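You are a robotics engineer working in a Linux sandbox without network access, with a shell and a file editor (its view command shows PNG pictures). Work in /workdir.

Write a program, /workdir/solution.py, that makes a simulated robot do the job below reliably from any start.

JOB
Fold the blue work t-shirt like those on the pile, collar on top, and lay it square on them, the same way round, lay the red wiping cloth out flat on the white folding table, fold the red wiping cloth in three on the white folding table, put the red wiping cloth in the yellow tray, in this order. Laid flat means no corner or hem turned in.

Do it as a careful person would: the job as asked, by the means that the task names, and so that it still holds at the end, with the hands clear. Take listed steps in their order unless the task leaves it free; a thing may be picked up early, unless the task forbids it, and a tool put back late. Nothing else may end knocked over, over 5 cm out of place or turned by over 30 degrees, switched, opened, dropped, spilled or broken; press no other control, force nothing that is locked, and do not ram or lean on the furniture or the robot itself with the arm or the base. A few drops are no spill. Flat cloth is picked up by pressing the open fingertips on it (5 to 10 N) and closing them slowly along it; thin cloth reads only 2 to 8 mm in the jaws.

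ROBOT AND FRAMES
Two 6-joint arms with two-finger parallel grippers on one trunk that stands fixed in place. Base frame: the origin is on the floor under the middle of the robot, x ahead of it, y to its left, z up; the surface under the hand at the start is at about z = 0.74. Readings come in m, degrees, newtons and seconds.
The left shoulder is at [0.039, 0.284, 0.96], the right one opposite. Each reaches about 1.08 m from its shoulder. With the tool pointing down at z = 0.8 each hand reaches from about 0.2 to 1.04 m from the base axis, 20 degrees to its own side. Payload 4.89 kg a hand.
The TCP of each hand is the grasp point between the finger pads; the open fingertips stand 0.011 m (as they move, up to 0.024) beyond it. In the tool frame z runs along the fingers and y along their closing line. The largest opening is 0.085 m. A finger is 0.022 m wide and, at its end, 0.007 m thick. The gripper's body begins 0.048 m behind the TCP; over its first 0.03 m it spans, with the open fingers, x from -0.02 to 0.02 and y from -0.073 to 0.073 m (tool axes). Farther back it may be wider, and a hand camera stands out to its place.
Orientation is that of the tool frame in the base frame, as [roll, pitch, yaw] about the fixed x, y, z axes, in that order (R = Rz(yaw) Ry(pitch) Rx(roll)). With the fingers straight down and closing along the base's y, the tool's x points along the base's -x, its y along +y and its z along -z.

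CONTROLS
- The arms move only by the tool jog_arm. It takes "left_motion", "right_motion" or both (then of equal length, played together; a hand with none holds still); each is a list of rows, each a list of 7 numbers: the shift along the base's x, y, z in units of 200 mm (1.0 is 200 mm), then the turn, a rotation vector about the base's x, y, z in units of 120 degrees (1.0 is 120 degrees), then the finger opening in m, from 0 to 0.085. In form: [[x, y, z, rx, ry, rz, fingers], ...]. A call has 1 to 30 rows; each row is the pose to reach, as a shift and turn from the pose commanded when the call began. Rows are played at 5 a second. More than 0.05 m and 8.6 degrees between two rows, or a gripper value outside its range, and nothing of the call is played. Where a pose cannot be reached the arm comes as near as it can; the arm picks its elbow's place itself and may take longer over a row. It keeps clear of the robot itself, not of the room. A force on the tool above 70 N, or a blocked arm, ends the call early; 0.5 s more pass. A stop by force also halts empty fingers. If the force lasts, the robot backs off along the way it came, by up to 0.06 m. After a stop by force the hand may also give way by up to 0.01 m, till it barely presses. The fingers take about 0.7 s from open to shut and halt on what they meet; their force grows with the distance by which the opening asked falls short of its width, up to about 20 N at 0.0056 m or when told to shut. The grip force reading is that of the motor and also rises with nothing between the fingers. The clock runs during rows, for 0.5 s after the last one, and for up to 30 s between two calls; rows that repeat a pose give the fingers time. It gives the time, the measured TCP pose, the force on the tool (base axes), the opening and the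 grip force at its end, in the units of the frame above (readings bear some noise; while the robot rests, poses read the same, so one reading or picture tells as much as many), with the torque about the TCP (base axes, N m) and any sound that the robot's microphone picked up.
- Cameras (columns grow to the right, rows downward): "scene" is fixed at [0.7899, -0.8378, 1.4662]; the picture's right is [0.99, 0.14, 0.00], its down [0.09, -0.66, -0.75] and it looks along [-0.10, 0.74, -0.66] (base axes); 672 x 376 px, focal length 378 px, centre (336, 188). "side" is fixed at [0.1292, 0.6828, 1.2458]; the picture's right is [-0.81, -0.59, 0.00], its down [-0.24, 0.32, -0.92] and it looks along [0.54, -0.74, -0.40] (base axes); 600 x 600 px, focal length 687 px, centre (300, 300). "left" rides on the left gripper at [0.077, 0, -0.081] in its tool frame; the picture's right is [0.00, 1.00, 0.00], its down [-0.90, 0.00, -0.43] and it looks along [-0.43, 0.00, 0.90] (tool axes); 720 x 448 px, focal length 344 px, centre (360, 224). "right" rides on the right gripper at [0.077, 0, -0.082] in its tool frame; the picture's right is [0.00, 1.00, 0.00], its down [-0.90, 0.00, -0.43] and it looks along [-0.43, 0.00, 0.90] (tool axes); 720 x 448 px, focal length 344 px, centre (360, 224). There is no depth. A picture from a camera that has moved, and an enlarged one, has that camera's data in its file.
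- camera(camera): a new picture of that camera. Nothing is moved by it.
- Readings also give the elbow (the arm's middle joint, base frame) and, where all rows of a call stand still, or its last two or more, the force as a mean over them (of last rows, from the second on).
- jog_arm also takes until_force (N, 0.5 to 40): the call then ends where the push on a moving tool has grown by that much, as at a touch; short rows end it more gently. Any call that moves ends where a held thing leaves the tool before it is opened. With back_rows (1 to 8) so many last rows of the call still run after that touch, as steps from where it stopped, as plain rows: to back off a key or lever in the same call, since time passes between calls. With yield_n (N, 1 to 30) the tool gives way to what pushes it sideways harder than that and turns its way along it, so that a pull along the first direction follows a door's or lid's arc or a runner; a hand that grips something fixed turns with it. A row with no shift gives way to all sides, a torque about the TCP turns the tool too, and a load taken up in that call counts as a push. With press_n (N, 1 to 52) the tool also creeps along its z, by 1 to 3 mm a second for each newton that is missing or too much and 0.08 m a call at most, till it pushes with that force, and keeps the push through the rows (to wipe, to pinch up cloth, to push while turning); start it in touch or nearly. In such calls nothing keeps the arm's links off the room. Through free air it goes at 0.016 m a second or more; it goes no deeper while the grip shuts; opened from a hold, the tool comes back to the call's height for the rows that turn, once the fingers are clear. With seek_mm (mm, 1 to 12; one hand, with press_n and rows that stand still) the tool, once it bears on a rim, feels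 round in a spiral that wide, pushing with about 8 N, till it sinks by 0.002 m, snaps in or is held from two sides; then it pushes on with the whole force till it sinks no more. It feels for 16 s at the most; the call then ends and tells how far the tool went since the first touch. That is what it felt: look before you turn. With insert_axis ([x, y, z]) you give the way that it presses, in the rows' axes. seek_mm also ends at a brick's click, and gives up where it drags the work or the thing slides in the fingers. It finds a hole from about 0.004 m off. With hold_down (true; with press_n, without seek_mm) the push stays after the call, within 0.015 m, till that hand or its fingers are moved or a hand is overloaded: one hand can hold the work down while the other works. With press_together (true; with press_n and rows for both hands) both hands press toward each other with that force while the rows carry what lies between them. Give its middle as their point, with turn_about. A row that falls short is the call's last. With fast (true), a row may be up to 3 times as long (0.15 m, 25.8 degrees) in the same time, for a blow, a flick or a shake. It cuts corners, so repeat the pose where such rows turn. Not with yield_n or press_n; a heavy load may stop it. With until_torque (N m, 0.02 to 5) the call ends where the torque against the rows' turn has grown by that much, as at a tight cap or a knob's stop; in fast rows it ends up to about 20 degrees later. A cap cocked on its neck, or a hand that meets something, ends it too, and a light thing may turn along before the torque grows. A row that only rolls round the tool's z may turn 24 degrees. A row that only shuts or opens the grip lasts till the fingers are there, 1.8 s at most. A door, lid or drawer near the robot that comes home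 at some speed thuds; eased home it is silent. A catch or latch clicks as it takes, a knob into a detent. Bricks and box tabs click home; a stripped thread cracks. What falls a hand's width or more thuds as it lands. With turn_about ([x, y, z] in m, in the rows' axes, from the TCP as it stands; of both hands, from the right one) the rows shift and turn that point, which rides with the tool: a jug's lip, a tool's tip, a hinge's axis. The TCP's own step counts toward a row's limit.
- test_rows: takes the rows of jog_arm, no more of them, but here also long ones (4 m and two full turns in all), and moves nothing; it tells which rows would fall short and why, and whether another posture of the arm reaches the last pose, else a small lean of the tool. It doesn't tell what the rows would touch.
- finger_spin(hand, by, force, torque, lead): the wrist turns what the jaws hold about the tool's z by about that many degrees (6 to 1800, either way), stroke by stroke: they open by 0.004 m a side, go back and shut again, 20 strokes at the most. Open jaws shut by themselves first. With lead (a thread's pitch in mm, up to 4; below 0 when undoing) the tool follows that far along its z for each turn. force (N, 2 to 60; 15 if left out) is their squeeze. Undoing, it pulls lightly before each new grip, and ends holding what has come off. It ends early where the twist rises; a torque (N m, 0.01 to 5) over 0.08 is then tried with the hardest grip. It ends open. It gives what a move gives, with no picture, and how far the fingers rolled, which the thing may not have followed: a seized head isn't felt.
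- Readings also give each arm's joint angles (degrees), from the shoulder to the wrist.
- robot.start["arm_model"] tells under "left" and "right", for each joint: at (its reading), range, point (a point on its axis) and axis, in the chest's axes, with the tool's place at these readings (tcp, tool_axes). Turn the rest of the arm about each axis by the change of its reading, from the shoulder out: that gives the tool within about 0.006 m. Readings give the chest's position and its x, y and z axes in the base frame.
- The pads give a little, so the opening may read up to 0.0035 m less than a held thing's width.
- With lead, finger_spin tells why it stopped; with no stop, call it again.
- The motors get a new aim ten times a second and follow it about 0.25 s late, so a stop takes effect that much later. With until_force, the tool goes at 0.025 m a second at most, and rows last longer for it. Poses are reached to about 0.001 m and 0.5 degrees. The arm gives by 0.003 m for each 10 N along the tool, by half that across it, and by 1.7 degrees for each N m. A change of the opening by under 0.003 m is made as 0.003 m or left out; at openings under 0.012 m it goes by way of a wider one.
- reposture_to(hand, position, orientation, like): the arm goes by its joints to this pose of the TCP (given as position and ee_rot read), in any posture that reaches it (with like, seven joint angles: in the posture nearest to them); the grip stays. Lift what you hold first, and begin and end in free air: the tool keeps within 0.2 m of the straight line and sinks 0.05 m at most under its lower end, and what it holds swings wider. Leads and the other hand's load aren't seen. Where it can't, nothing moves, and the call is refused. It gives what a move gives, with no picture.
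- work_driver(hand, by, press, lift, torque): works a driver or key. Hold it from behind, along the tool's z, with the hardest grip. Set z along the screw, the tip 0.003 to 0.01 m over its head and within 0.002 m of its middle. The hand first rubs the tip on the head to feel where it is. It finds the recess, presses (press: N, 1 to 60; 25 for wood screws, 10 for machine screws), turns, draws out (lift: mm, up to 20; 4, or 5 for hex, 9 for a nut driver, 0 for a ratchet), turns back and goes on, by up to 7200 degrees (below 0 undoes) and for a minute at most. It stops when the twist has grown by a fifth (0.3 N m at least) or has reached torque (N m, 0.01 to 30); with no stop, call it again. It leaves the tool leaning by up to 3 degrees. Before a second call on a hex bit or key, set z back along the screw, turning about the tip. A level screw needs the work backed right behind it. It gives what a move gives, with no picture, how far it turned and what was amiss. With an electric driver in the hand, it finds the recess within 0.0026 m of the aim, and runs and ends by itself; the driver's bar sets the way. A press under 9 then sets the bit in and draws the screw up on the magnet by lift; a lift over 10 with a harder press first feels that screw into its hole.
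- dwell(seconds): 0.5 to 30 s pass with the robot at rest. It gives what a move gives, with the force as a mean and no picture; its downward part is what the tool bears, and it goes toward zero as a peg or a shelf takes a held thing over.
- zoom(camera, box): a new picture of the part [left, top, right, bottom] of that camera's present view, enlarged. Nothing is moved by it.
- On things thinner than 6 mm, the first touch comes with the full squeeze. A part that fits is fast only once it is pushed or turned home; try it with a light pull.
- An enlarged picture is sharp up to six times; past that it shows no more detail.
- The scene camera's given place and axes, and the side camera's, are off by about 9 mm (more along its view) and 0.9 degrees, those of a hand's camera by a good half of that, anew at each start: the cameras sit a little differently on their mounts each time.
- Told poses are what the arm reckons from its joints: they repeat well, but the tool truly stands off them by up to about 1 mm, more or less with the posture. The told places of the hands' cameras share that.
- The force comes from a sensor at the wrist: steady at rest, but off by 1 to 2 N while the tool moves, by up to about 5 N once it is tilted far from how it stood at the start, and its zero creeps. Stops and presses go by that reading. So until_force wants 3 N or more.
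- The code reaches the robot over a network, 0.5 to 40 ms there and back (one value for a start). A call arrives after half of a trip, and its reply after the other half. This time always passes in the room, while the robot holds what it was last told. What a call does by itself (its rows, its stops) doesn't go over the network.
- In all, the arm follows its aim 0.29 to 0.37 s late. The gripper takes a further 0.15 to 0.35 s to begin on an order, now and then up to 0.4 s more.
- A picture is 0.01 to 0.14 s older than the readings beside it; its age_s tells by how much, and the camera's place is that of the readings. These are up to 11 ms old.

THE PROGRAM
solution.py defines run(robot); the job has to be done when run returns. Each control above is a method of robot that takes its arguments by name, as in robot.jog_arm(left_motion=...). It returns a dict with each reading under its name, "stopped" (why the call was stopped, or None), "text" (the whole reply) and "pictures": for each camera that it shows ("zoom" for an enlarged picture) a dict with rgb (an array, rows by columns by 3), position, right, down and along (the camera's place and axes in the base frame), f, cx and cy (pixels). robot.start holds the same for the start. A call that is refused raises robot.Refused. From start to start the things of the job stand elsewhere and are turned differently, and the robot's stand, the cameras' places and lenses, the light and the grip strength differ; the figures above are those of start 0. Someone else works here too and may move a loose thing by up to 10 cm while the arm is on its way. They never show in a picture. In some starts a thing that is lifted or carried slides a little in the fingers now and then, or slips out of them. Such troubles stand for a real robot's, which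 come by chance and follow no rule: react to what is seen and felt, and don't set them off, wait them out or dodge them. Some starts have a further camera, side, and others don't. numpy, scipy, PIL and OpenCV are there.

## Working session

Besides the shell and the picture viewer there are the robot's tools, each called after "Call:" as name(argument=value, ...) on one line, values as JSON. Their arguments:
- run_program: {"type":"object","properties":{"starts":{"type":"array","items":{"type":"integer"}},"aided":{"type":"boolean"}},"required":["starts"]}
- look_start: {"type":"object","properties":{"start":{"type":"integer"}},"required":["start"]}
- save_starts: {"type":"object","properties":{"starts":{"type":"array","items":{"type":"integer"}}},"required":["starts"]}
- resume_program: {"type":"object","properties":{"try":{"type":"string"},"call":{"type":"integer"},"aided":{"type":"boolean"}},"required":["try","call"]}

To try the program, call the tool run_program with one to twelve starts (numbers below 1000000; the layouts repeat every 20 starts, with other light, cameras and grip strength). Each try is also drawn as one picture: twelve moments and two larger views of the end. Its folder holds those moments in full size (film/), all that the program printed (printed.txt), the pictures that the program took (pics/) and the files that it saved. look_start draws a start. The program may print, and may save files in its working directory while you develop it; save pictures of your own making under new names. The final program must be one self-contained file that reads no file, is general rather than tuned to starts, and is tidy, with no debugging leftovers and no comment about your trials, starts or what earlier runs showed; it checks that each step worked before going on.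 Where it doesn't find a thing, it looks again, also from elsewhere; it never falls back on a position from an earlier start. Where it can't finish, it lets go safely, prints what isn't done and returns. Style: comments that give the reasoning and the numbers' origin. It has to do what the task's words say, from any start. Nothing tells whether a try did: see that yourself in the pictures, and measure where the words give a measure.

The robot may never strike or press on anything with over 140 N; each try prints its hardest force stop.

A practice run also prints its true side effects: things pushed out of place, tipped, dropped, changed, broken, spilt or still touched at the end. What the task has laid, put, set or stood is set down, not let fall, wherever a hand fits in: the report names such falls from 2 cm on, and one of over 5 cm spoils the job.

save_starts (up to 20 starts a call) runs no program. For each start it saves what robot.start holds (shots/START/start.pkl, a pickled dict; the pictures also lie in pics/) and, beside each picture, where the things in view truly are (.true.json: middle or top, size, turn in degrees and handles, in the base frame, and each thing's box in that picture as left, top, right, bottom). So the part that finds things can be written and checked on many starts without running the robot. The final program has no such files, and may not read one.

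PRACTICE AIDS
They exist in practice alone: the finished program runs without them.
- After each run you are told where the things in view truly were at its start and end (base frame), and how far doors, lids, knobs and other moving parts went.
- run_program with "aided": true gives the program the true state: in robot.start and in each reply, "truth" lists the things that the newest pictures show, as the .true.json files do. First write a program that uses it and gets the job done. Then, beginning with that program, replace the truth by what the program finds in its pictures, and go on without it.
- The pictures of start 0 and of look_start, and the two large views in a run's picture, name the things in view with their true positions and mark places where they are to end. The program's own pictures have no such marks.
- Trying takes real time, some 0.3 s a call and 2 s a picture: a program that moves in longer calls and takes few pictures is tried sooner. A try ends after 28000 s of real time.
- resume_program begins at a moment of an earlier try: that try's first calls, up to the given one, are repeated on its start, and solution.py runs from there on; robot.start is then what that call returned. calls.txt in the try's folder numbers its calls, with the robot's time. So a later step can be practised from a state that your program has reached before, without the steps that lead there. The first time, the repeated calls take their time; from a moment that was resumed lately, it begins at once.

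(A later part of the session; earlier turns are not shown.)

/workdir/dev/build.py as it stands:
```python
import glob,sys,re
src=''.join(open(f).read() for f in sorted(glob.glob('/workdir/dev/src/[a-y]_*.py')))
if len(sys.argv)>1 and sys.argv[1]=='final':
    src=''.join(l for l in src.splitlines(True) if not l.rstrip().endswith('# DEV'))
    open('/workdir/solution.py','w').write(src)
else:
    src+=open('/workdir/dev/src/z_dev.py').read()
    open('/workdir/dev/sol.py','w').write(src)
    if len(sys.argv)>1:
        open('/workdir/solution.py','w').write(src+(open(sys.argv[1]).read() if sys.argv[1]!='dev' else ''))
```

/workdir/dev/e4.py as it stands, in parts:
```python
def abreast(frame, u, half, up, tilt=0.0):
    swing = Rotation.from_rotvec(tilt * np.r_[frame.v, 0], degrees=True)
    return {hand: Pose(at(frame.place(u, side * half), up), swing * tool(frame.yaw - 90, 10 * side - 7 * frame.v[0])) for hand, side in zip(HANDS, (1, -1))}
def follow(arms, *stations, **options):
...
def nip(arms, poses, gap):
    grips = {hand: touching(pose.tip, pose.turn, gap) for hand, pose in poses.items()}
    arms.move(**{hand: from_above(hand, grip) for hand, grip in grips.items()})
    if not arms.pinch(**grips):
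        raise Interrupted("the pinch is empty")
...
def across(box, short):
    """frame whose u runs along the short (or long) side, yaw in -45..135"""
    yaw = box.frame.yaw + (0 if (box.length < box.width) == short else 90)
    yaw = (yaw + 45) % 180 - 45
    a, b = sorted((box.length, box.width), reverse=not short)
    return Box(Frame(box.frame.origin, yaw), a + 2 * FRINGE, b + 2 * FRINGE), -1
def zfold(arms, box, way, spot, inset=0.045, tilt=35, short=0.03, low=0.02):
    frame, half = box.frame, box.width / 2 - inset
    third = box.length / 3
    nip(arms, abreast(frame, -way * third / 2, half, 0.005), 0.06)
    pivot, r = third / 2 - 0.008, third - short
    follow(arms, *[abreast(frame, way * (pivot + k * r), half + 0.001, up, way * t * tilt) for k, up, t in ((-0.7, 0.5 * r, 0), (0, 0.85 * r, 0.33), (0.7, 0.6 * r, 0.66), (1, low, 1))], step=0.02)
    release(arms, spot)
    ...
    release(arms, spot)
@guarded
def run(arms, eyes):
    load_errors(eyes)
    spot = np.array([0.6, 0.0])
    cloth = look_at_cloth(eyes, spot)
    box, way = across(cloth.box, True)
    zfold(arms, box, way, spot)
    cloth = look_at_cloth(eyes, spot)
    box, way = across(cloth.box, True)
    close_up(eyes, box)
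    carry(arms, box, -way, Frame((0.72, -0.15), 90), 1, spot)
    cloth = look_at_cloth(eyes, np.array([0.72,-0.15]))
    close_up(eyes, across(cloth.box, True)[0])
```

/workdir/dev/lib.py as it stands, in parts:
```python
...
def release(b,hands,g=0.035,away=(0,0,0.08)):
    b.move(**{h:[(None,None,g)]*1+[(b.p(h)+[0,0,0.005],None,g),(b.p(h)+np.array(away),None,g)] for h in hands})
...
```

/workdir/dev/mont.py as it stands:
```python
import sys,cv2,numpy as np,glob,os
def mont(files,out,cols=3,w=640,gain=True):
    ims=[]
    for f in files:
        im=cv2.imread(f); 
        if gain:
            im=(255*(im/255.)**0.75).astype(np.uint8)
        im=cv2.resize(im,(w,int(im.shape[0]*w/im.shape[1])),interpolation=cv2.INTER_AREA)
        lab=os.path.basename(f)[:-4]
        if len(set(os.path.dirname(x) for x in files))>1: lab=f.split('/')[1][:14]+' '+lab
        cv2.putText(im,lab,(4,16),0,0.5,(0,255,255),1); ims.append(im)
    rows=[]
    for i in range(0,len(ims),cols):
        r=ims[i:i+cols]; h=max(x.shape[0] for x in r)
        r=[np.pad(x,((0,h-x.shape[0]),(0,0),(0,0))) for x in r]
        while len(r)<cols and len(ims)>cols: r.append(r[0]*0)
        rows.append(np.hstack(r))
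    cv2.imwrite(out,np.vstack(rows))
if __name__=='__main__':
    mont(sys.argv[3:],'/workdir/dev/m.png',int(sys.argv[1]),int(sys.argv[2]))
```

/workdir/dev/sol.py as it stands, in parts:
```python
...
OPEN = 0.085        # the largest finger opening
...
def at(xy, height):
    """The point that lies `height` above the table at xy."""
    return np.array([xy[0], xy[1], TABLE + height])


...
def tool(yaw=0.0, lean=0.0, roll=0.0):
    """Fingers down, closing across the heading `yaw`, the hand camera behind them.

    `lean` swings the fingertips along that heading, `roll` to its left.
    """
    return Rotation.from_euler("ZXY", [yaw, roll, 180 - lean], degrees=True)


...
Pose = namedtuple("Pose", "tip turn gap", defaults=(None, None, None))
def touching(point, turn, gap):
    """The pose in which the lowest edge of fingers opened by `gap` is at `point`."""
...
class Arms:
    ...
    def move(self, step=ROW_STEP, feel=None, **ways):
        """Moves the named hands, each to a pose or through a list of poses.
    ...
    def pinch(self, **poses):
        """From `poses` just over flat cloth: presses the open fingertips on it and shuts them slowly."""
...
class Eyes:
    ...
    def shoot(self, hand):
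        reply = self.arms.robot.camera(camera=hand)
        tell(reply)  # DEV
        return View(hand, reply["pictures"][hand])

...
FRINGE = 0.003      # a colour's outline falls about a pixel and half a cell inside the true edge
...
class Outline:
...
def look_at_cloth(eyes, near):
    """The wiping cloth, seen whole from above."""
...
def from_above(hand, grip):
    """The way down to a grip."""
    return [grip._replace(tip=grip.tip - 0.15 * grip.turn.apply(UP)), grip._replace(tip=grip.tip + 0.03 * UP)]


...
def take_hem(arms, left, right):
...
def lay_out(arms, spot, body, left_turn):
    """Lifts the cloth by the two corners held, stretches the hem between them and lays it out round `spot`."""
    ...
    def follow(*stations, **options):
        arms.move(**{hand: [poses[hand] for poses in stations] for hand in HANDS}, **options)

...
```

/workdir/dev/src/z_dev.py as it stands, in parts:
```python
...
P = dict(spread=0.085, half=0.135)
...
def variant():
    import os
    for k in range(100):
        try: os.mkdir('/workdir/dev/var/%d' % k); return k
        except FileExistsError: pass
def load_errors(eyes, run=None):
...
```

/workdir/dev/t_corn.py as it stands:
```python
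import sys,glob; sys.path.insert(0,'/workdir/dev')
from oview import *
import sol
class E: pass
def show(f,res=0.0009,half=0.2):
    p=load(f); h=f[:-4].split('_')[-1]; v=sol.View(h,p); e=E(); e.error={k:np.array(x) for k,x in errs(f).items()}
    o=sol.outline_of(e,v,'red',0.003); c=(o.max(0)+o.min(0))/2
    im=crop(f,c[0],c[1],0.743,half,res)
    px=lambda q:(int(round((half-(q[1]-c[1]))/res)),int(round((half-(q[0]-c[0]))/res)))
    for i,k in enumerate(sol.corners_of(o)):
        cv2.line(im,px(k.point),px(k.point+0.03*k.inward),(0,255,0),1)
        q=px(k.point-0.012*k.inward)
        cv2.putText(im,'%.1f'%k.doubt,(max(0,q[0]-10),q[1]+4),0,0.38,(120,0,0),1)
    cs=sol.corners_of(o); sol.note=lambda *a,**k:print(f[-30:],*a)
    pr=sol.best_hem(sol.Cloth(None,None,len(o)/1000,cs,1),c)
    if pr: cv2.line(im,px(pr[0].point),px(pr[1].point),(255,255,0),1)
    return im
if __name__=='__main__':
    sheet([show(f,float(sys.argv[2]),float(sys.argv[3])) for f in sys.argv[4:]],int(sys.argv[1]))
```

View /workdir/dev/m.png

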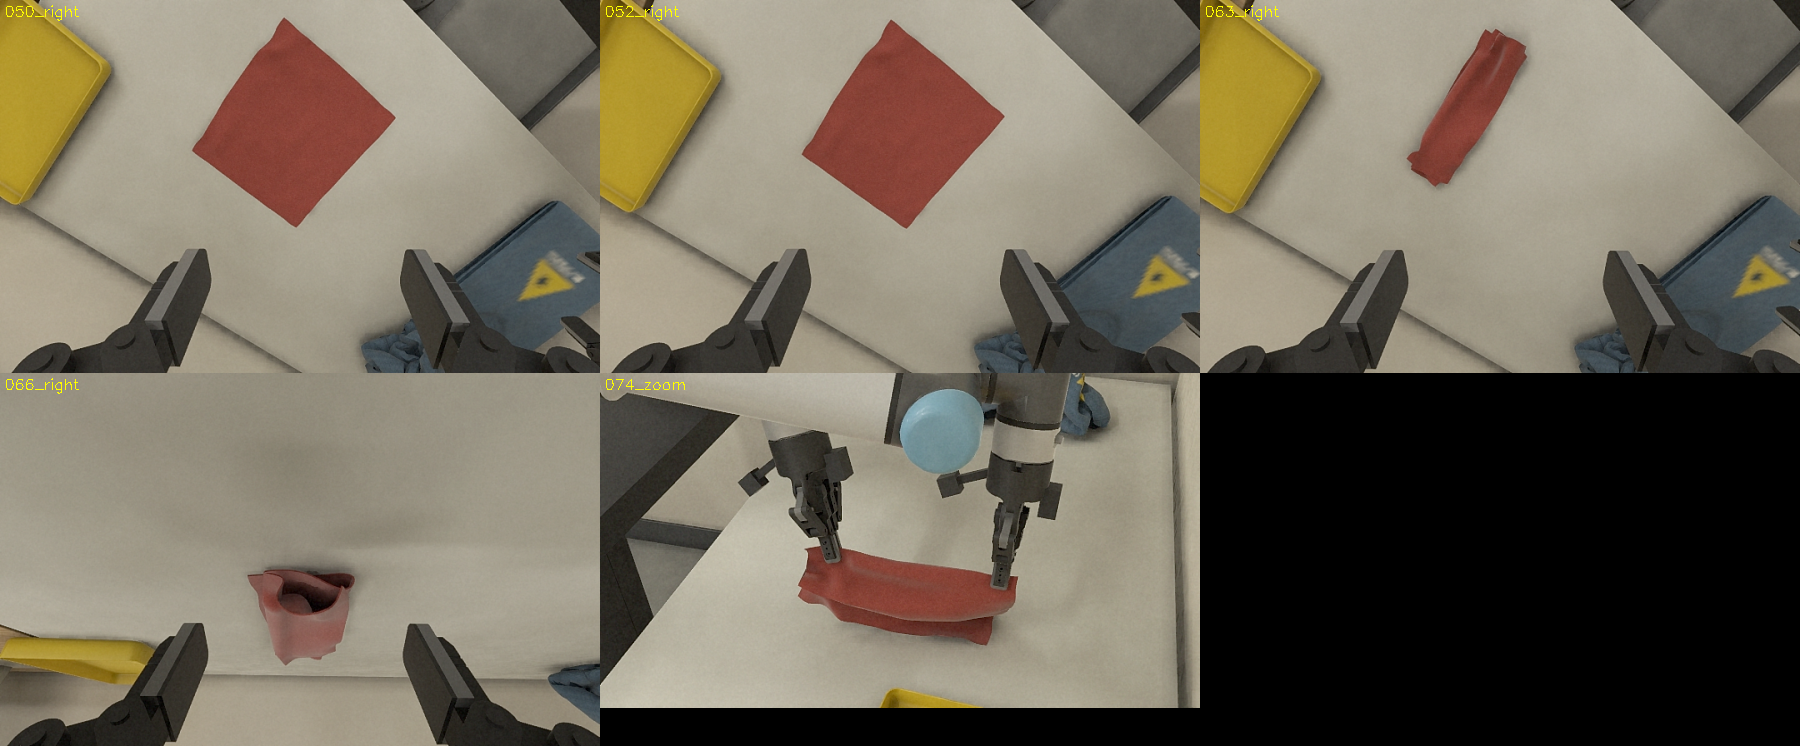

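```bash
cd /workdir; python3 - <<'EOF'
s=open('dev/e4.py').read()
s=s.replace("""    box, way = across(cloth.box, True)
    zfold""","""    box, way = across(cloth.box, False)
    zfold""")
s=s.replace("(0.72, -0.15)","(0.7, -0.22)").replace("[0.72,-0.15]","[0.7,-0.22]")
open('dev/e4.py','w').write(s)
EOF
python3 dev/build.py dev/e4.py
```

```text
(no output)
```

Call:
resume_program(try="021_start14", call=35, aided=true)

```text
start 14: the program ran to its end; ended at 123 s after 14 calls; force stops 0; side effects: none; picture: runs/029_start14/film.png
truly, at the start (base frame, m): blue work t-shirt middle [0.718, 0.16, 0.742], its own corners (two of the hem, then the upper outer ends) [[0.351, 0.409, 0.742], [0.351, -0.089, 0.742], [0.901, -0.202, 0.741], [0.9, 0.522, 0.741]], the middle of its top edge [1.031, 0.16, 0.742], 100% lying open; red wiping cloth middle [0.583, -0.209, 0.756], its own corners [[0.522, -0.156, 0.741], [0.476, -0.246, 0.741], [0.714, -0.249, 0.741], [0.579, -0.102, 0.741]], 34% lying open; white folding table top [0.705, 0.163, 0.74], turned 90.0 degrees; wiper tray top [0.883, -0.418, 0.744], turned 87.0 degrees; yellow tray middle [0.883, -0.418, 0.755], turned 87.0 degrees; green lead middle [0.571, -0.61, 0.743]; green plug middle [0.461, -0.578, 0.747], turned 90.0 degrees; folded blue t-shirt middle [0.555, 0.613, 0.769], turned -89.0 degrees
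truly, at the end (base frame, m): blue work t-shirt middle [0.825, 0.559, 0.786], its own corners (two of the hem, then the upper outer ends) [[0.789, 0.525, 0.742], [0.86, 0.623, 0.742], [0.852, 0.587, 0.745], [0.769, 0.679, 0.743]], the middle of its top edge [0.884, 0.542, 0.745], 13% lying open; red wiping cloth middle [0.524, 0.001, 0.745], its own corners [[0.482, 0.144, 0.741], [0.467, -0.119, 0.741], [0.548, -0.145, 0.754], [0.599, 0.11, 0.741]], 38% lying open; white folding table top [0.705, 0.163, 0.74], turned 90.0 degrees; wiper tray top [0.883, -0.418, 0.744], turned 87.0 degrees; folded blue t-shirt middle [0.555, 0.613, 0.769], turned -89.0 degrees; green plug middle [0.461, -0.578, 0.747], turned 90.0 degrees; folded blue t-shirt middle [0.56, 0.619, 0.75], turned -92.0 degrees
cloth [ 0.613 -0.002] area 0.0766 box -0.5 0.296 0.266 fill 0.974 shade 0.9370545 corners 1.0 1.2 1.3 1.6
cloth [ 0.529 -0.002] area 0.0281 box -5.5 0.118 0.283 fill 0.84 shade 0.73833656 corners 0.5 1.0 3.1 3.3 4.4
run:1032 | carry:1015 | nip:989 | move:153 Interrupted('a pose was out of reach')
```

```bash
cd /workdir; d=$(ls -d runs/029*); grep "press\|TRUTH red" $d/log.txt | cut -c1-330; python3 dev/mont.py 3 600 $(ls $d/pics/*.png | tail -5)
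```

```text
   TRUTH red wipin centre [0.612, -0.001, 0.741] own_corners [[0.465, 0.131, 0.741], [0.467, -0.13, 0.741], [0.757, -0.129, 0.742], [0.759, 0.131, 0.741]] corners [[0.465, 0.131, 0.741], [0.467, -0.13, 0.741], [0.757, -0.129, 0.742], [0.759, 0.131, 0.741]] top_z 0.747 lies_open 0.99
103.7 real  17 rows  3 l [0.664 0.087 0.744] err 0.003 F [1.6, -1.2, 5.7] gap 0.0036 r [ 0.663 -0.093  0.743] err 0.002 F [-2.2, -0.2, 7.5] gap 0.0040 {'press_n': 7, 'insert_axis': [0, 0, -1]}  
   TRUTH red wipin centre [0.524, 0.001, 0.745] own_corners [[0.482, 0.144, 0.741], [0.467, -0.119, 0.741], [0.548, -0.145, 0.754], [0.599, 0.11, 0.741]] corners [[0.467, -0.119, 0.741], [0.548, -0.145, 0.754], [0.599, 0.11, 0.741], [0.482, 0.144, 0.741]] top_z 0.763 lies_open 0.38
```

View /workdir/dev/m.png

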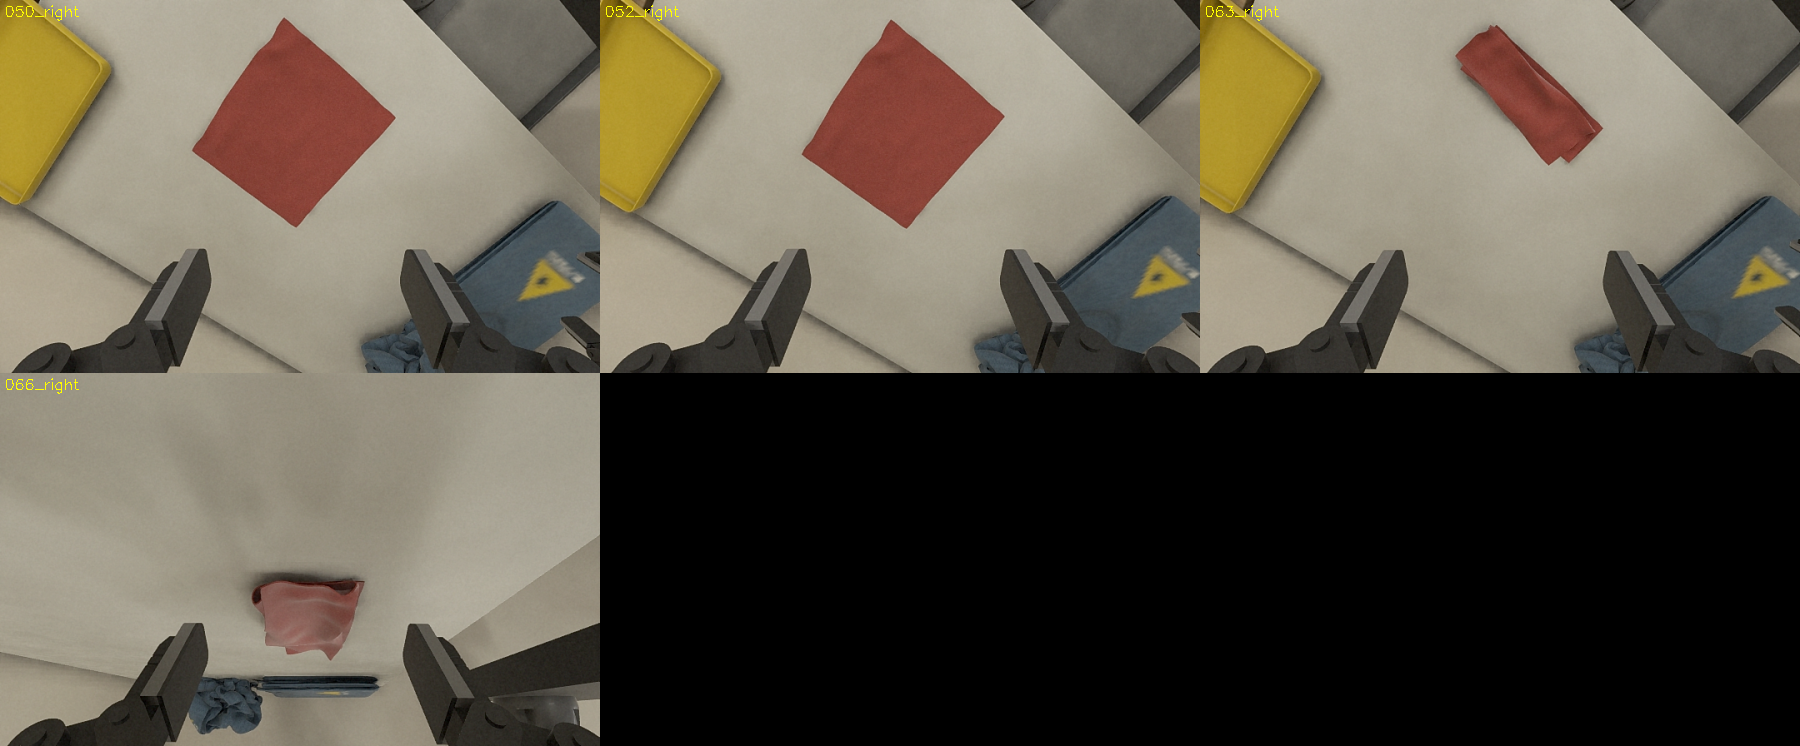

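```bash
cd /workdir; python3 - <<'EOF'
s=open('dev/e4.py').read()
s=s.replace("10 * side - 7 * frame.v[0]","P['a'] * side - P['b'] * frame.v[0]")
s=s[:s.index("@guarded")]
s=s.replace("    nip(arms, abreast(frame, -way * third / 2, half, 0.005), 0.06)","    nip(arms, abreast(frame, -way * (third / 2 + P['off']), half, 0.005), P['nip'])")
open('dev/e4lib.py','w').write(s)
open('dev/e4.py','w').write(s+'''@guarded
def run(arms, eyes):
    load_errors(eyes)
    P.update(a=0, b=0, off=0, nip=0.06, short=False, inset=0.045, stretch=4, side=0.02, back=0.005, low=0.01); P['in']=-0.003
    V = [dict(), dict(off=0.008), dict(short=True, inset=0.03, a=3, b=3), dict(turn=1)][variant()]; P.update(V); print(V)
    spot = np.array([0.6, 0.0])
    cloth = look_at_cloth(eyes, spot)
    if P.get('turn'):
        cs = sorted(cloth.corners[:4], key=lambda c: c.point[1])[:2]; cs.sort(key=lambda c: c.point[0])
        lay_out(arms, spot, *take_hem(arms, *cs))
        cloth = look_at_cloth(eyes, spot)
        return
    box, way = across(cloth.box, P['short'])
    zfold(arms, box, way, spot, inset=P['inset'])
    cloth = look_at_cloth(eyes, spot)
''')
EOF
rm -rf dev/var/*; python3 dev/build.py dev/e4.py
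```

```text
(no output)
```

Call:
resume_program(try="021_start14", call=35)

```text
start 14: the program ran to its end; ended at 116 s after 10 calls; force stops 0; side effects: none; picture: runs/030_start14/film.png
truly, at the start (base frame, m): blue work t-shirt middle [0.718, 0.16, 0.742], its own corners (two of the hem, then the upper outer ends) [[0.351, 0.409, 0.742], [0.351, -0.089, 0.742], [0.901, -0.202, 0.741], [0.9, 0.522, 0.741]], the middle of its top edge [1.031, 0.16, 0.742], 100% lying open; red wiping cloth middle [0.583, -0.209, 0.756], its own corners [[0.522, -0.156, 0.741], [0.476, -0.246, 0.741], [0.714, -0.249, 0.741], [0.579, -0.102, 0.741]], 34% lying open; white folding table top [0.705, 0.163, 0.74], turned 90.0 degrees; wiper tray top [0.883, -0.418, 0.744], turned 87.0 degrees; yellow tray middle [0.883, -0.418, 0.755], turned 87.0 degrees; green lead middle [0.571, -0.61, 0.743]; green plug middle [0.461, -0.578, 0.747], turned 90.0 degrees; folded blue t-shirt middle [0.555, 0.613, 0.769], turned -89.0 degrees
truly, at the end (base frame, m): blue work t-shirt middle [0.825, 0.559, 0.786], its own corners (two of the hem, then the upper outer ends) [[0.789, 0.525, 0.742], [0.86, 0.623, 0.742], [0.852, 0.587, 0.745], [0.769, 0.679, 0.743]], the middle of its top edge [0.884, 0.542, 0.745], 13% lying open; red wiping cloth middle [0.524, 0.004, 0.744], its own corners [[0.478, 0.135, 0.741], [0.49, -0.126, 0.741], [0.561, -0.131, 0.747], [0.562, 0.129, 0.744]], 36% lying open; white folding table top [0.705, 0.163, 0.74], turned 90.0 degrees; wiper tray top [0.883, -0.418, 0.744], turned 87.0 degrees; folded blue t-shirt middle [0.555, 0.613, 0.769], turned -89.0 degrees; folded blue t-shirt middle [0.56, 0.619, 0.75], turned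 -92.0 degrees
{}
cloth [ 0.613 -0.002] area 0.0766 box -0.5 0.296 0.266 fill 0.974 shade 0.9370545 corners 1.0 1.2 1.3 1.6
cloth [0.526 0.003] area 0.0266 box 0. 0.106 0.272 fill 0.923 shade 0.8041151 corners 0.2 1.1 1.5 2.2
```

Call:
resume_program(try="021_start14", call=35)

```text
start 14: the program ran to its end; ended at 115 s after 10 calls; force stops 0; side effects: none; picture: runs/031_start14/film.png
truly, at the start (base frame, m): blue work t-shirt middle [0.718, 0.16, 0.742], its own corners (two of the hem, then the upper outer ends) [[0.351, 0.409, 0.742], [0.351, -0.089, 0.742], [0.901, -0.202, 0.741], [0.9, 0.522, 0.741]], the middle of its top edge [1.031, 0.16, 0.742], 100% lying open; red wiping cloth middle [0.583, -0.209, 0.756], its own corners [[0.522, -0.156, 0.741], [0.476, -0.246, 0.741], [0.714, -0.249, 0.741], [0.579, -0.102, 0.741]], 34% lying open; white folding table top [0.705, 0.163, 0.74], turned 90.0 degrees; wiper tray top [0.883, -0.418, 0.744], turned 87.0 degrees; yellow tray middle [0.883, -0.418, 0.755], turned 87.0 degrees; green lead middle [0.571, -0.61, 0.743]; green plug middle [0.461, -0.578, 0.747], turned 90.0 degrees; folded blue t-shirt middle [0.555, 0.613, 0.769], turned -89.0 degrees
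truly, at the end (base frame, m): blue work t-shirt middle [0.825, 0.559, 0.786], its own corners (two of the hem, then the upper outer ends) [[0.789, 0.525, 0.742], [0.86, 0.623, 0.742], [0.852, 0.587, 0.745], [0.769, 0.679, 0.743]], the middle of its top edge [0.884, 0.542, 0.745], 13% lying open; red wiping cloth middle [0.521, 0.0, 0.742], its own corners [[0.462, 0.132, 0.741], [0.461, -0.13, 0.742], [0.57, -0.129, 0.743], [0.571, 0.131, 0.743]], 40% lying open; white folding table top [0.705, 0.163, 0.74], turned 90.0 degrees; wiper tray top [0.883, -0.418, 0.744], turned 87.0 degrees; folded blue t-shirt middle [0.555, 0.613, 0.769], turned -89.0 degrees; folded blue t-shirt middle [0.56, 0.619, 0.75], turned -92.0 degrees
{'off': 0.008}
cloth [ 0.613 -0.002] area 0.0766 box -0.5 0.296 0.266 fill 0.974 shade 0.9370545 corners 1.0 1.2 1.3 1.6
cloth [ 0.517 -0.001] area 0.0286 box -0.5 0.111 0.268 fill 0.959 shade 0.8318648 corners 0.8 1.0 1.2 1.4
```

Call:
resume_program(try="021_start14", call=35)

```text
start 14: the program ran to its end; ended at 112 s after 10 calls; force stops 0; side effects: none; picture: runs/032_start14/film.png
truly, at the start (base frame, m): blue work t-shirt middle [0.718, 0.16, 0.742], its own corners (two of the hem, then the upper outer ends) [[0.351, 0.409, 0.742], [0.351, -0.089, 0.742], [0.901, -0.202, 0.741], [0.9, 0.522, 0.741]], the middle of its top edge [1.031, 0.16, 0.742], 100% lying open; red wiping cloth middle [0.583, -0.209, 0.756], its own corners [[0.522, -0.156, 0.741], [0.476, -0.246, 0.741], [0.714, -0.249, 0.741], [0.579, -0.102, 0.741]], 34% lying open; white folding table top [0.705, 0.163, 0.74], turned 90.0 degrees; wiper tray top [0.883, -0.418, 0.744], turned 87.0 degrees; yellow tray middle [0.883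, -0.418, 0.755], turned 87.0 degrees; green lead middle [0.571, -0.61, 0.743]; green plug middle [0.461, -0.578, 0.747], turned 90.0 degrees; folded blue t-shirt middle [0.555, 0.613, 0.769], turned -89.0 degrees
truly, at the end (base frame, m): blue work t-shirt middle [0.825, 0.559, 0.786], its own corners (two of the hem, then the upper outer ends) [[0.789, 0.525, 0.742], [0.86, 0.623, 0.742], [0.852, 0.587, 0.745], [0.769, 0.679, 0.743]], the middle of its top edge [0.884, 0.542, 0.745], 13% lying open; red wiping cloth middle [0.617, -0.076, 0.749], its own corners [[0.47, -0.021, 0.741], [0.483, -0.133, 0.742], [0.77, -0.092, 0.741], [0.764, -0.032, 0.753]], 38% lying open; white folding table top [0.705, 0.163, 0.74], turned 90.0 degrees; wiper tray top [0.883, -0.418, 0.744], turned 87.0 degrees; folded blue t-shirt middle [0.555, 0.613, 0.769], turned -89.0 degrees; folded blue t-shirt middle [0.56, 0.619, 0.75], turned -92.0 degrees
{'short': True, 'inset': 0.03, 'a': 3, 'b': 3}
cloth [ 0.613 -0.002] area 0.0766 box -0.5 0.296 0.266 fill 0.974 shade 0.9370545 corners 1.0 1.2 1.3 1.6
cloth [ 0.617 -0.075] area 0.0290 box 0. 0.304 0.112 fill 0.852 shade 0.78654504 corners 1.2 1.7 2.5 5.3 6.3
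```

Call:
resume_program(try="021_start14", call=35)

```text
start 14: the program ran to its end; ended at 95 s after 3 calls; force stops 0; side effects: none; picture: runs/033_start14/film.png
truly, at the start (base frame, m): blue work t-shirt middle [0.718, 0.16, 0.742], its own corners (two of the hem, then the upper outer ends) [[0.351, 0.409, 0.742], [0.351, -0.089, 0.742], [0.901, -0.202, 0.741], [0.9, 0.522, 0.741]], the middle of its top edge [1.031, 0.16, 0.742], 100% lying open; red wiping cloth middle [0.583, -0.209, 0.756], its own corners [[0.522, -0.156, 0.741], [0.476, -0.246, 0.741], [0.714, -0.249, 0.741], [0.579, -0.102, 0.741]], 34% lying open; white folding table top [0.705, 0.163, 0.74], turned 90.0 degrees; wiper tray top [0.883, -0.418, 0.744], turned 87.0 degrees; yellow tray middle [0.883, -0.418, 0.755], turned 87.0 degrees; green lead middle [0.571, -0.61, 0.743]; green plug middle [0.461, -0.578, 0.747], turned 90.0 degrees; folded blue t-shirt middle [0.555, 0.613, 0.769], turned -89.0 degrees
truly, at the end (base frame, m): blue work t-shirt middle [0.825, 0.559, 0.786], its own corners (two of the hem, then the upper outer ends) [[0.789, 0.525, 0.742], [0.86, 0.623, 0.742], [0.852, 0.587, 0.745], [0.769, 0.679, 0.743]], the middle of its top edge [0.884, 0.542, 0.745], 13% lying open; red wiping cloth middle [0.612, -0.001, 0.741], its own corners [[0.465, 0.131, 0.741], [0.467, -0.13, 0.741], [0.757, -0.129, 0.742], [0.759, 0.131, 0.741]], 99% lying open; white folding table top [0.705, 0.163, 0.74], turned 90.0 degrees; wiper tray top [0.883, -0.418, 0.744], turned 87.0 degrees; yellow tray middle [0.883, -0.418, 0.755], turned 87.0 degrees
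{'turn': 1}
cloth [ 0.613 -0.003] area 0.0766 box -0.5 0.296 0.266 fill 0.974 shade 0.93867296 corners 0.6 0.8 0.8 1.2
run:1031 | take_hem:780 | move:151 Interrupted('stopped in row 18 (left hand): the arm was blocked (arm near the other arm); the commanded pose is now the measured one')
```

```bash
cd /workdir; grep -h "press" runs/03[0-3]*/log.txt | cut -c1-170; python3 dev/t_corn.py 4 0.0008 0.18 $(for d in runs/03[0-3]*; do ls $PWD/$d/pics/*right.png | tail -1; done) >/dev/null
```

```text
103.0 real  16 rows  3 l [0.664 0.087 0.741] err 0.002 F [1.8, 0.9, 5.8] gap 0.0036 r [ 0.662 -0.093  0.741] err 0.003 F [0.4, 0.2, 7.1] gap 0.0040 {'press_n': 7, 'insert
103.0 real  19 rows  3 l [0.672 0.087 0.741] err 0.002 F [1.8, -0.9, 5.6] gap 0.0023 r [ 0.671 -0.094  0.741] err 0.003 F [-1.7, -0.6, 8.1] gap 0.0029 {'press_n': 7, 'ins
101.2 real  19 rows  3 l [0.494 0.043 0.742] err 0.003 F [0.7, -1.6, 6.9] gap 0.0040 r [0.735 0.041 0.741] err 0.003 F [-1.9, -1.3, 7.5] gap 0.0036 {'press_n': 7, 'insert
```

View /workdir/dev/m.png

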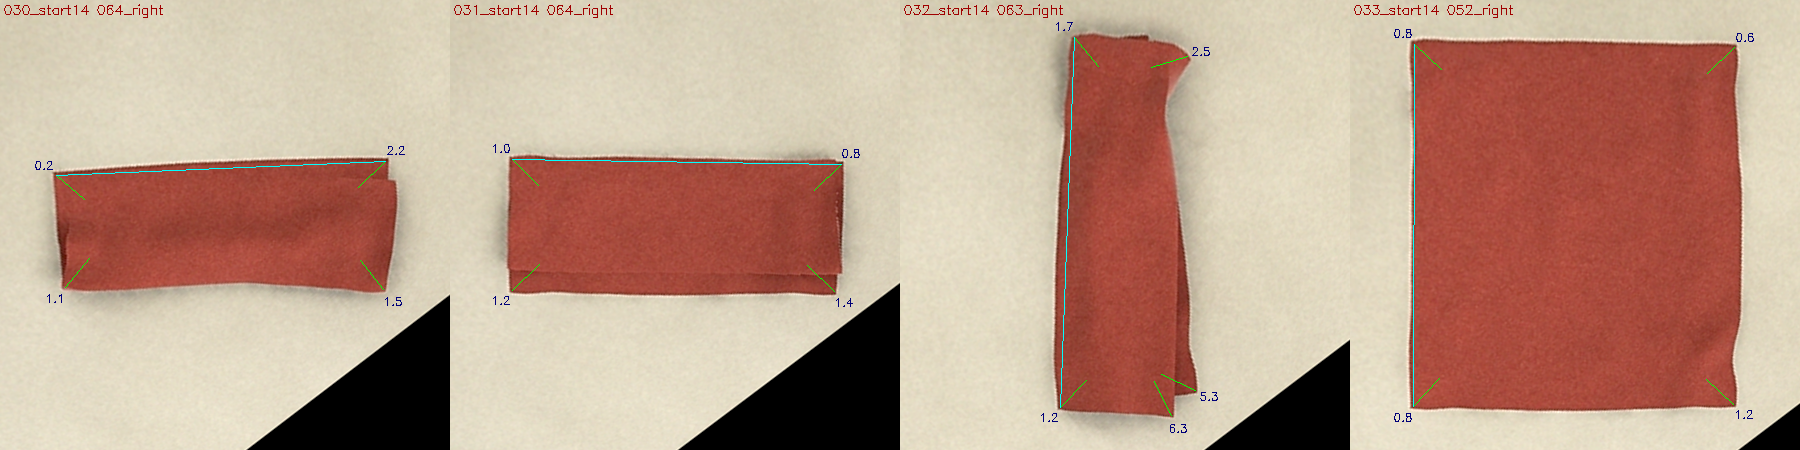

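```bash
cd /workdir; cat > dev/e4.py <<EOF
$(cat dev/e4lib.py)
@guarded
def run(arms, eyes):
    load_errors(eyes)
    P.update(a=0, b=0)
    spot = np.array([0.6, 0.0])
    # hang it by one point to show its facets
    g = touching(at((0.612, -0.001), 0.005), tool(0), 0.04)
    arms.move(left=from_above('left', g), right=Pose(at((0.612,-0.33),0.07), tool(90,45), OPEN)); arms.pinch(left=g)
    eyes.shoot('right')
    arms.move(left=Pose(at((0.612,0),0.09)))
    arms.robot.zoom(camera='right', box=[210,60,510,300])
    arms.robot.zoom(camera='side', box=[150,200,450,500])
EOF
python3 dev/build.py dev/e4.py
```

```text
(no output)
```

Call:
resume_program(try="021_start14", call=35)

```text
start 14: the program ran to its end; ended at 102 s after 7 calls; force stops 0; side effects: wiper is still touched; picture: runs/034_start14/film.png
truly, at the start (base frame, m): blue work t-shirt middle [0.718, 0.16, 0.742], its own corners (two of the hem, then the upper outer ends) [[0.351, 0.409, 0.742], [0.351, -0.089, 0.742], [0.901, -0.202, 0.741], [0.9, 0.522, 0.741]], the middle of its top edge [1.031, 0.16, 0.742], 100% lying open; red wiping cloth middle [0.583, -0.209, 0.756], its own corners [[0.522, -0.156, 0.741], [0.476, -0.246, 0.741], [0.714, -0.249, 0.741], [0.579, -0.102, 0.741]], 34% lying open; white folding table top [0.705, 0.163, 0.74], turned 90.0 degrees; wiper tray top [0.883, -0.418, 0.744], turned 87.0 degrees; yellow tray middle [0.883, -0.418, 0.755], turned 87.0 degrees; green lead middle [0.571, -0.61, 0.743]; green plug middle [0.461, -0.578, 0.747], turned 90.0 degrees; folded blue t-shirt middle [0.555, 0.613, 0.769], turned -89.0 degrees
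truly, at the end (base frame, m): blue work t-shirt middle [0.825, 0.559, 0.786], its own corners (two of the hem, then the upper outer ends) [[0.789, 0.525, 0.742], [0.86, 0.623, 0.742], [0.852, 0.587, 0.745], [0.769, 0.679, 0.743]], the middle of its top edge [0.884, 0.542, 0.745], 13% lying open; red wiping cloth middle [0.609, -0.005, 0.772], its own corners [[0.465, 0.054, 0.741], [0.483, -0.065, 0.741], [0.737, -0.077, 0.759], [0.754, 0.062, 0.741]], 48% lying open; white folding table top [0.705, 0.163, 0.74], turned 90.0 degrees; wiper tray top [0.883, -0.418, 0.744], turned 87.0 degrees; green lead middle [0.571, -0.61, 0.743]; green plug middle [0.461, -0.578, 0.747], turned 90.0 degrees; yellow tray middle [0.883, -0.418, 0.755], turned 87.0 degrees; green plug middle [0.461, -0.642, 0.747], turned 90.0 degrees; yellow plug middle [0.461, -0.738, 0.747], turned 90.0 degrees; yellow lead middle [0.571, -0.77, 0.743]
```

```bash
cd /workdir; d=$(ls -d runs/034*); grep "press\|TRUTH red" $d/log.txt | cut -c1-330; python3 dev/mont.py 2 900 $(ls $d/pics/*.png | tail -3)
```

```text
100.4 real  14 rows  3 l [ 0.612 -0.001  0.741] err 0.001 F [-0.1, -1.6, 6.8] gap 0.0023 {'press_n': 7, 'insert_axis': [0, 0, -1]}  
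```

View /workdir/dev/m.png

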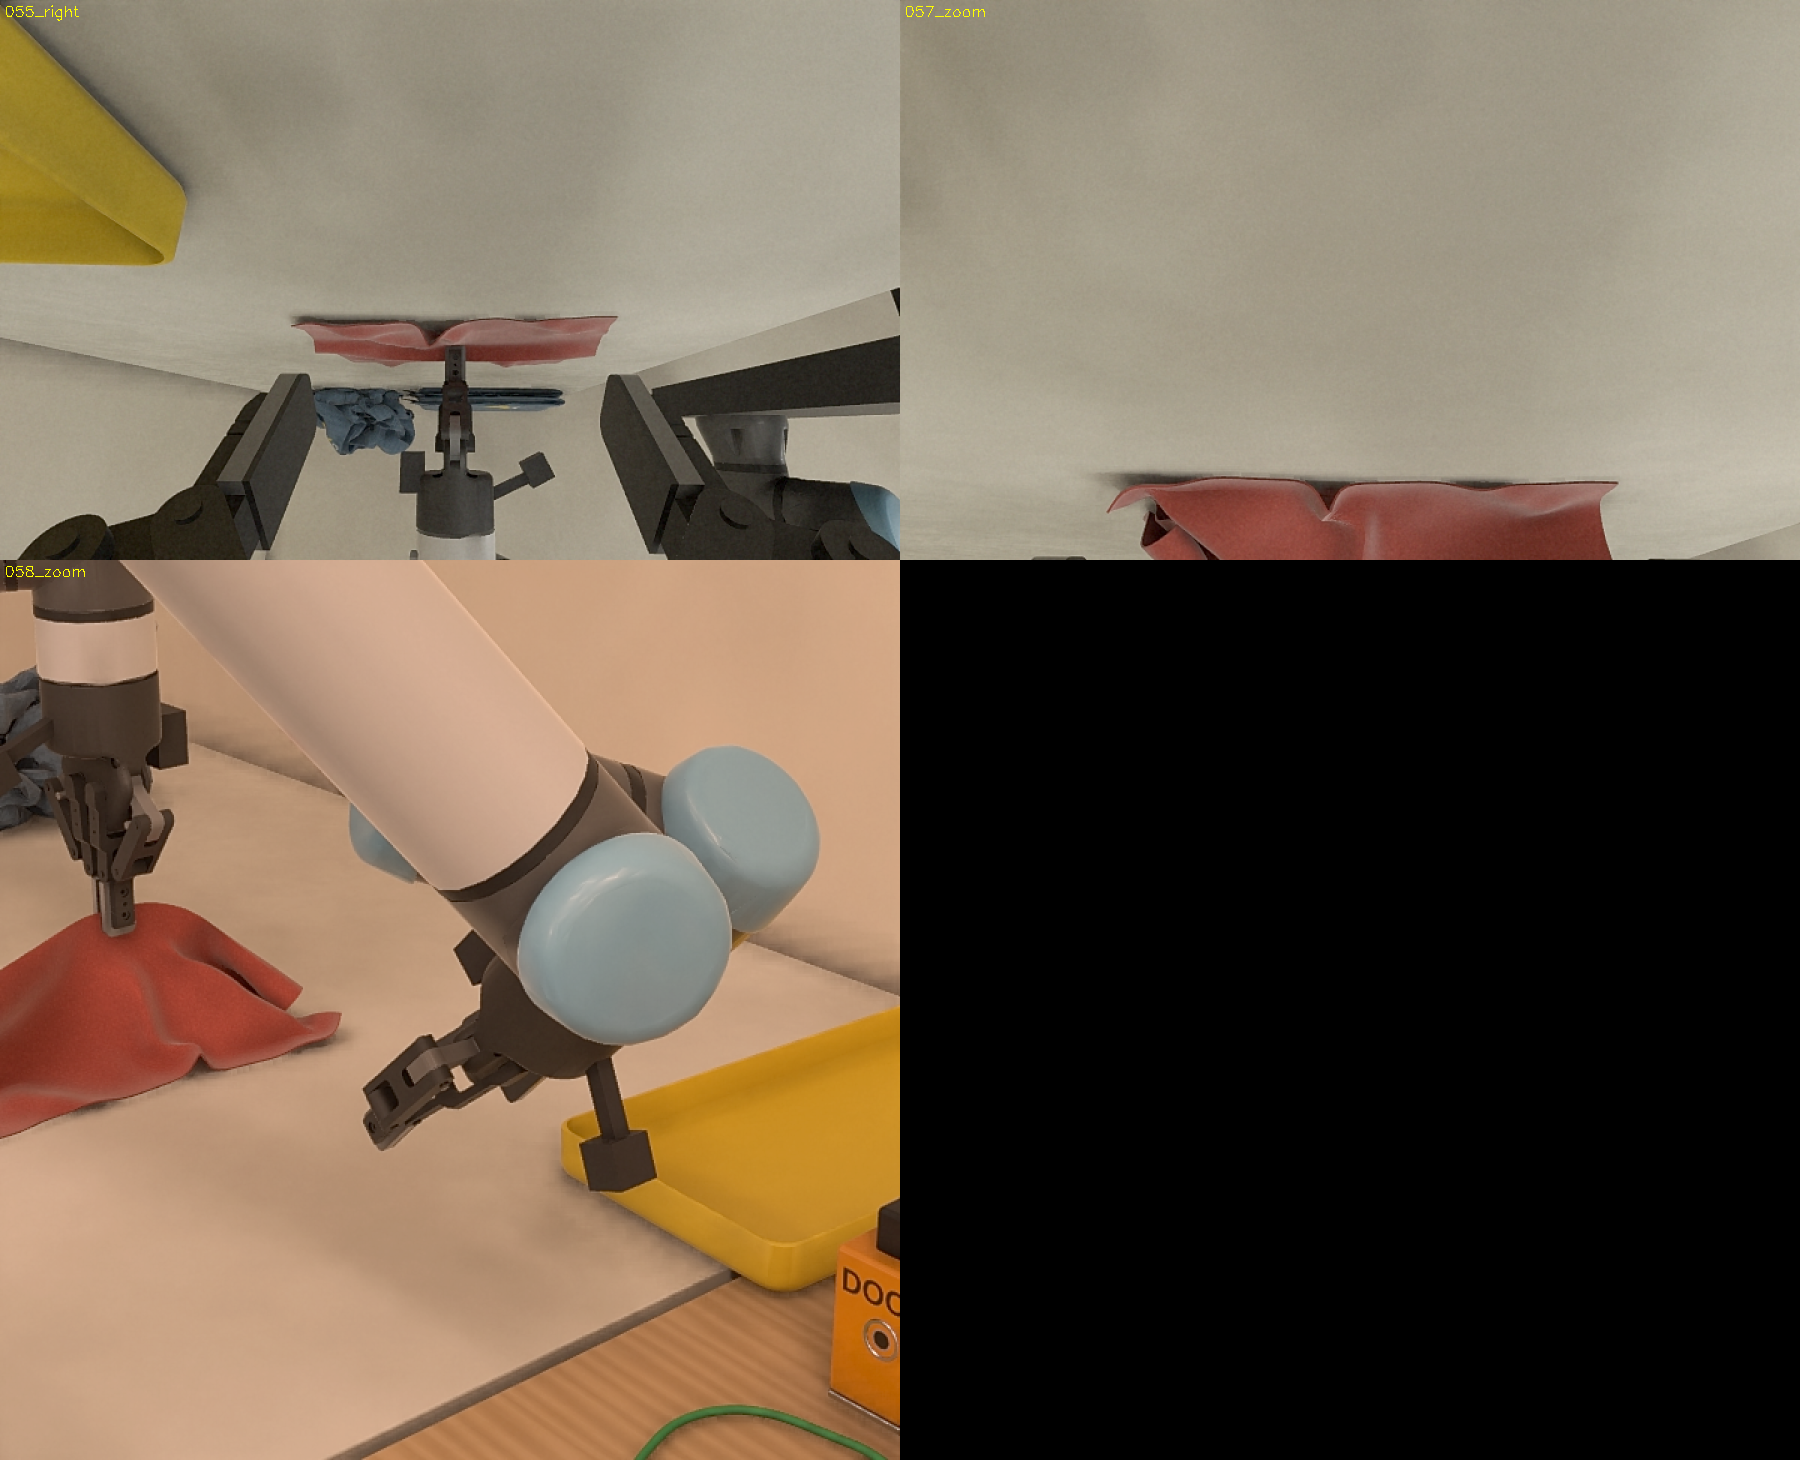

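```bash
cd /workdir; cat > dev/e4.py <<EOF
$(cat dev/e4lib.py)
def zfold(arms, box, way, spot):
    frame, half = box.frame, box.width / 2 - P['inset']
    third = box.length / 3
    line = box.length / 2 - FRINGE - P['d']
    nip(arms, abreast(frame, -way * line, half, 0.005), P['nip'])
    pivot, r = third / 2 - P['slide'], third - P['sh']
    follow(arms, *[abreast(frame, way * (pivot + k * r), half + P['pull'], up, way * t * P['tilt']) for k, up, t in ((-0.7, 0.5 * r, 0), (0, 0.85 * r, 0.33), (0.7, 0.6 * r, 0.66), (1, P['lo'], 1))], step=0.02)
    release(arms, spot, P['og'])
@guarded
def run(arms, eyes):
    load_errors(eyes)
    P.update(a=0, b=0, d=0.093, nip=0.04, short=False, inset=0.045, slide=0.006, sh=0.022, tilt=35, lo=0.018, og=0.035, pull=0.001)
    S = dict(short=True, inset=0.035, a=3, b=3)
    V = [dict(), dict(d=0.087), dict(d=0.099), dict(S, d=0.095), dict(S, d=0.088), dict(S, d=0.081)][variant()]; P.update(V)
    spot = np.array([0.6, 0.0])
    cloth = look_at_cloth(eyes, spot)
    box, way = across(cloth.box, P['short'])
    zfold(arms, box, way, spot)
    cloth = look_at_cloth(eyes, spot)
EOF
rm -rf dev/var/*; python3 dev/build.py dev/e4.py
```

```text
(no output)
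```

Call:
resume_program(try="021_start14", call=35)

```text
start 14: the program ran to its end; ended at 115 s after 10 calls; force stops 0; side effects: none; picture: runs/035_start14/film.png
truly, at the start (base frame, m): blue work t-shirt middle [0.718, 0.16, 0.742], its own corners (two of the hem, then the upper outer ends) [[0.351, 0.409, 0.742], [0.351, -0.089, 0.742], [0.901, -0.202, 0.741], [0.9, 0.522, 0.741]], the middle of its top edge [1.031, 0.16, 0.742], 100% lying open; red wiping cloth middle [0.583, -0.209, 0.756], its own corners [[0.522, -0.156, 0.741], [0.476, -0.246, 0.741], [0.714, -0.249, 0.741], [0.579, -0.102, 0.741]], 34% lying open; white folding table top [0.705, 0.163, 0.74], turned 90.0 degrees; wiper tray top [0.883, -0.418, 0.744], turned 87.0 degrees; yellow tray middle [0.883, -0.418, 0.755], turned 87.0 degrees; green lead middle [0.571, -0.61, 0.743]; green plug middle [0.461, -0.578, 0.747], turned 90.0 degrees; folded blue t-shirt middle [0.555, 0.613, 0.769], turned -89.0 degrees
truly, at the end (base frame, m): blue work t-shirt middle [0.825, 0.559, 0.786], its own corners (two of the hem, then the upper outer ends) [[0.789, 0.525, 0.742], [0.86, 0.623, 0.742], [0.852, 0.587, 0.745], [0.769, 0.679, 0.743]], the middle of its top edge [0.884, 0.542, 0.745], 13% lying open; red wiping cloth middle [0.512, 0.0, 0.742], its own corners [[0.453, 0.133, 0.741], [0.452, -0.129, 0.742], [0.561, -0.128, 0.747], [0.563, 0.131, 0.746]], 40% lying open; white folding table top [0.705, 0.163, 0.74], turned 90.0 degrees; wiper tray top [0.883, -0.418, 0.744], turned 87.0 degrees; folded blue t-shirt middle [0.555, 0.613, 0.769], turned -89.0 degrees; folded blue t-shirt middle [0.56, 0.619, 0.75], turned -92.0 degrees
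cloth [ 0.613 -0.002] area 0.0766 box -0.5 0.296 0.266 fill 0.974 shade 0.9370545 corners 1.0 1.2 1.3 1.6
cloth [ 0.508 -0.001] area 0.0287 box -0.75 0.111 0.268 fill 0.965 shade 0.8197695 corners 0.9 1.0 1.1 1.1
```

Call:
resume_program(try="021_start14", call=35)

```text
start 14: the program ran to its end; ended at 115 s after 10 calls; force stops 0; side effects: none; picture: runs/036_start14/film.png
truly, at the start (base frame, m): blue work t-shirt middle [0.718, 0.16, 0.742], its own corners (two of the hem, then the upper outer ends) [[0.351, 0.409, 0.742], [0.351, -0.089, 0.742], [0.901, -0.202, 0.741], [0.9, 0.522, 0.741]], the middle of its top edge [1.031, 0.16, 0.742], 100% lying open; red wiping cloth middle [0.583, -0.209, 0.756], its own corners [[0.522, -0.156, 0.741], [0.476, -0.246, 0.741], [0.714, -0.249, 0.741], [0.579, -0.102, 0.741]], 34% lying open; white folding table top [0.705, 0.163, 0.74], turned 90.0 degrees; wiper tray top [0.883, -0.418, 0.744], turned 87.0 degrees; yellow tray middle [0.883, -0.418, 0.755], turned 87.0 degrees; green lead middle [0.571, -0.61, 0.743]; green plug middle [0.461, -0.578, 0.747], turned 90.0 degrees; folded blue t-shirt middle [0.555, 0.613, 0.769], turned -89.0 degrees
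truly, at the end (base frame, m): blue work t-shirt middle [0.825, 0.559, 0.786], its own corners (two of the hem, then the upper outer ends) [[0.789, 0.525, 0.742], [0.86, 0.623, 0.742], [0.852, 0.587, 0.745], [0.769, 0.679, 0.743]], the middle of its top edge [0.884, 0.542, 0.745], 13% lying open; red wiping cloth middle [0.534, 0.005, 0.747], its own corners [[0.473, 0.14, 0.741], [0.481, -0.123, 0.741], [0.561, -0.13, 0.749], [0.571, 0.132, 0.761]], 38% lying open; white folding table top [0.705, 0.163, 0.74], turned 90.0 degrees; wiper tray top [0.883, -0.418, 0.744], turned 87.0 degrees; folded blue t-shirt middle [0.555, 0.613, 0.769], turned -89.0 degrees; folded blue t-shirt middle [0.56, 0.619, 0.75], turned -92.0 degrees
cloth [ 0.613 -0.002] area 0.0766 box -0.5 0.296 0.266 fill 0.974 shade 0.9370545 corners 1.0 1.2 1.3 1.6
cloth [0.532 0.005] area 0.0286 box 2. 0.11 0.273 fill 0.952 shade 0.6992663 corners 0.6 0.6 1.4 1.8
```

Call:
resume_program(try="021_start14", call=35)

```text
start 14: the program ran to its end; ended at 103 s after 5 calls; force stops 0; side effects: wiper is still touched; picture: runs/037_start14/film.png
truly, at the start (base frame, m): blue work t-shirt middle [0.718, 0.16, 0.742], its own corners (two of the hem, then the upper outer ends) [[0.351, 0.409, 0.742], [0.351, -0.089, 0.742], [0.901, -0.202, 0.741], [0.9, 0.522, 0.741]], the middle of its top edge [1.031, 0.16, 0.742], 100% lying open; red wiping cloth middle [0.583, -0.209, 0.756], its own corners [[0.522, -0.156, 0.741], [0.476, -0.246, 0.741], [0.714, -0.249, 0.741], [0.579, -0.102, 0.741]], 34% lying open; white folding table top [0.705, 0.163, 0.74], turned 90.0 degrees; wiper tray top [0.883, -0.418, 0.744], turned 87.0 degrees; yellow tray middle [0.883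, -0.418, 0.755], turned 87.0 degrees; green lead middle [0.571, -0.61, 0.743]; green plug middle [0.461, -0.578, 0.747], turned 90.0 degrees; folded blue t-shirt middle [0.555, 0.613, 0.769], turned -89.0 degrees
truly, at the end (base frame, m): blue work t-shirt middle [0.825, 0.559, 0.786], its own corners (two of the hem, then the upper outer ends) [[0.789, 0.525, 0.742], [0.86, 0.623, 0.742], [0.852, 0.587, 0.745], [0.769, 0.679, 0.743]], the middle of its top edge [0.884, 0.542, 0.745], 13% lying open; red wiping cloth middle [0.619, -0.004, 0.742], its own corners [[0.48, 0.132, 0.741], [0.48, -0.131, 0.741], [0.731, -0.14, 0.749], [0.765, 0.121, 0.741]], 92% lying open; white folding table top [0.705, 0.163, 0.74], turned 90.0 degrees; wiper tray top [0.883, -0.418, 0.744], turned 87.0 degrees; yellow tray middle [0.883, -0.418, 0.755], turned 87.0 degrees
cloth [ 0.613 -0.002] area 0.0766 box -0.5 0.296 0.266 fill 0.974 shade 0.9370545 corners 1.0 1.2 1.3 1.6
run:1039 | zfold:1026 | nip:991 Interrupted('the pinch is empty')
```

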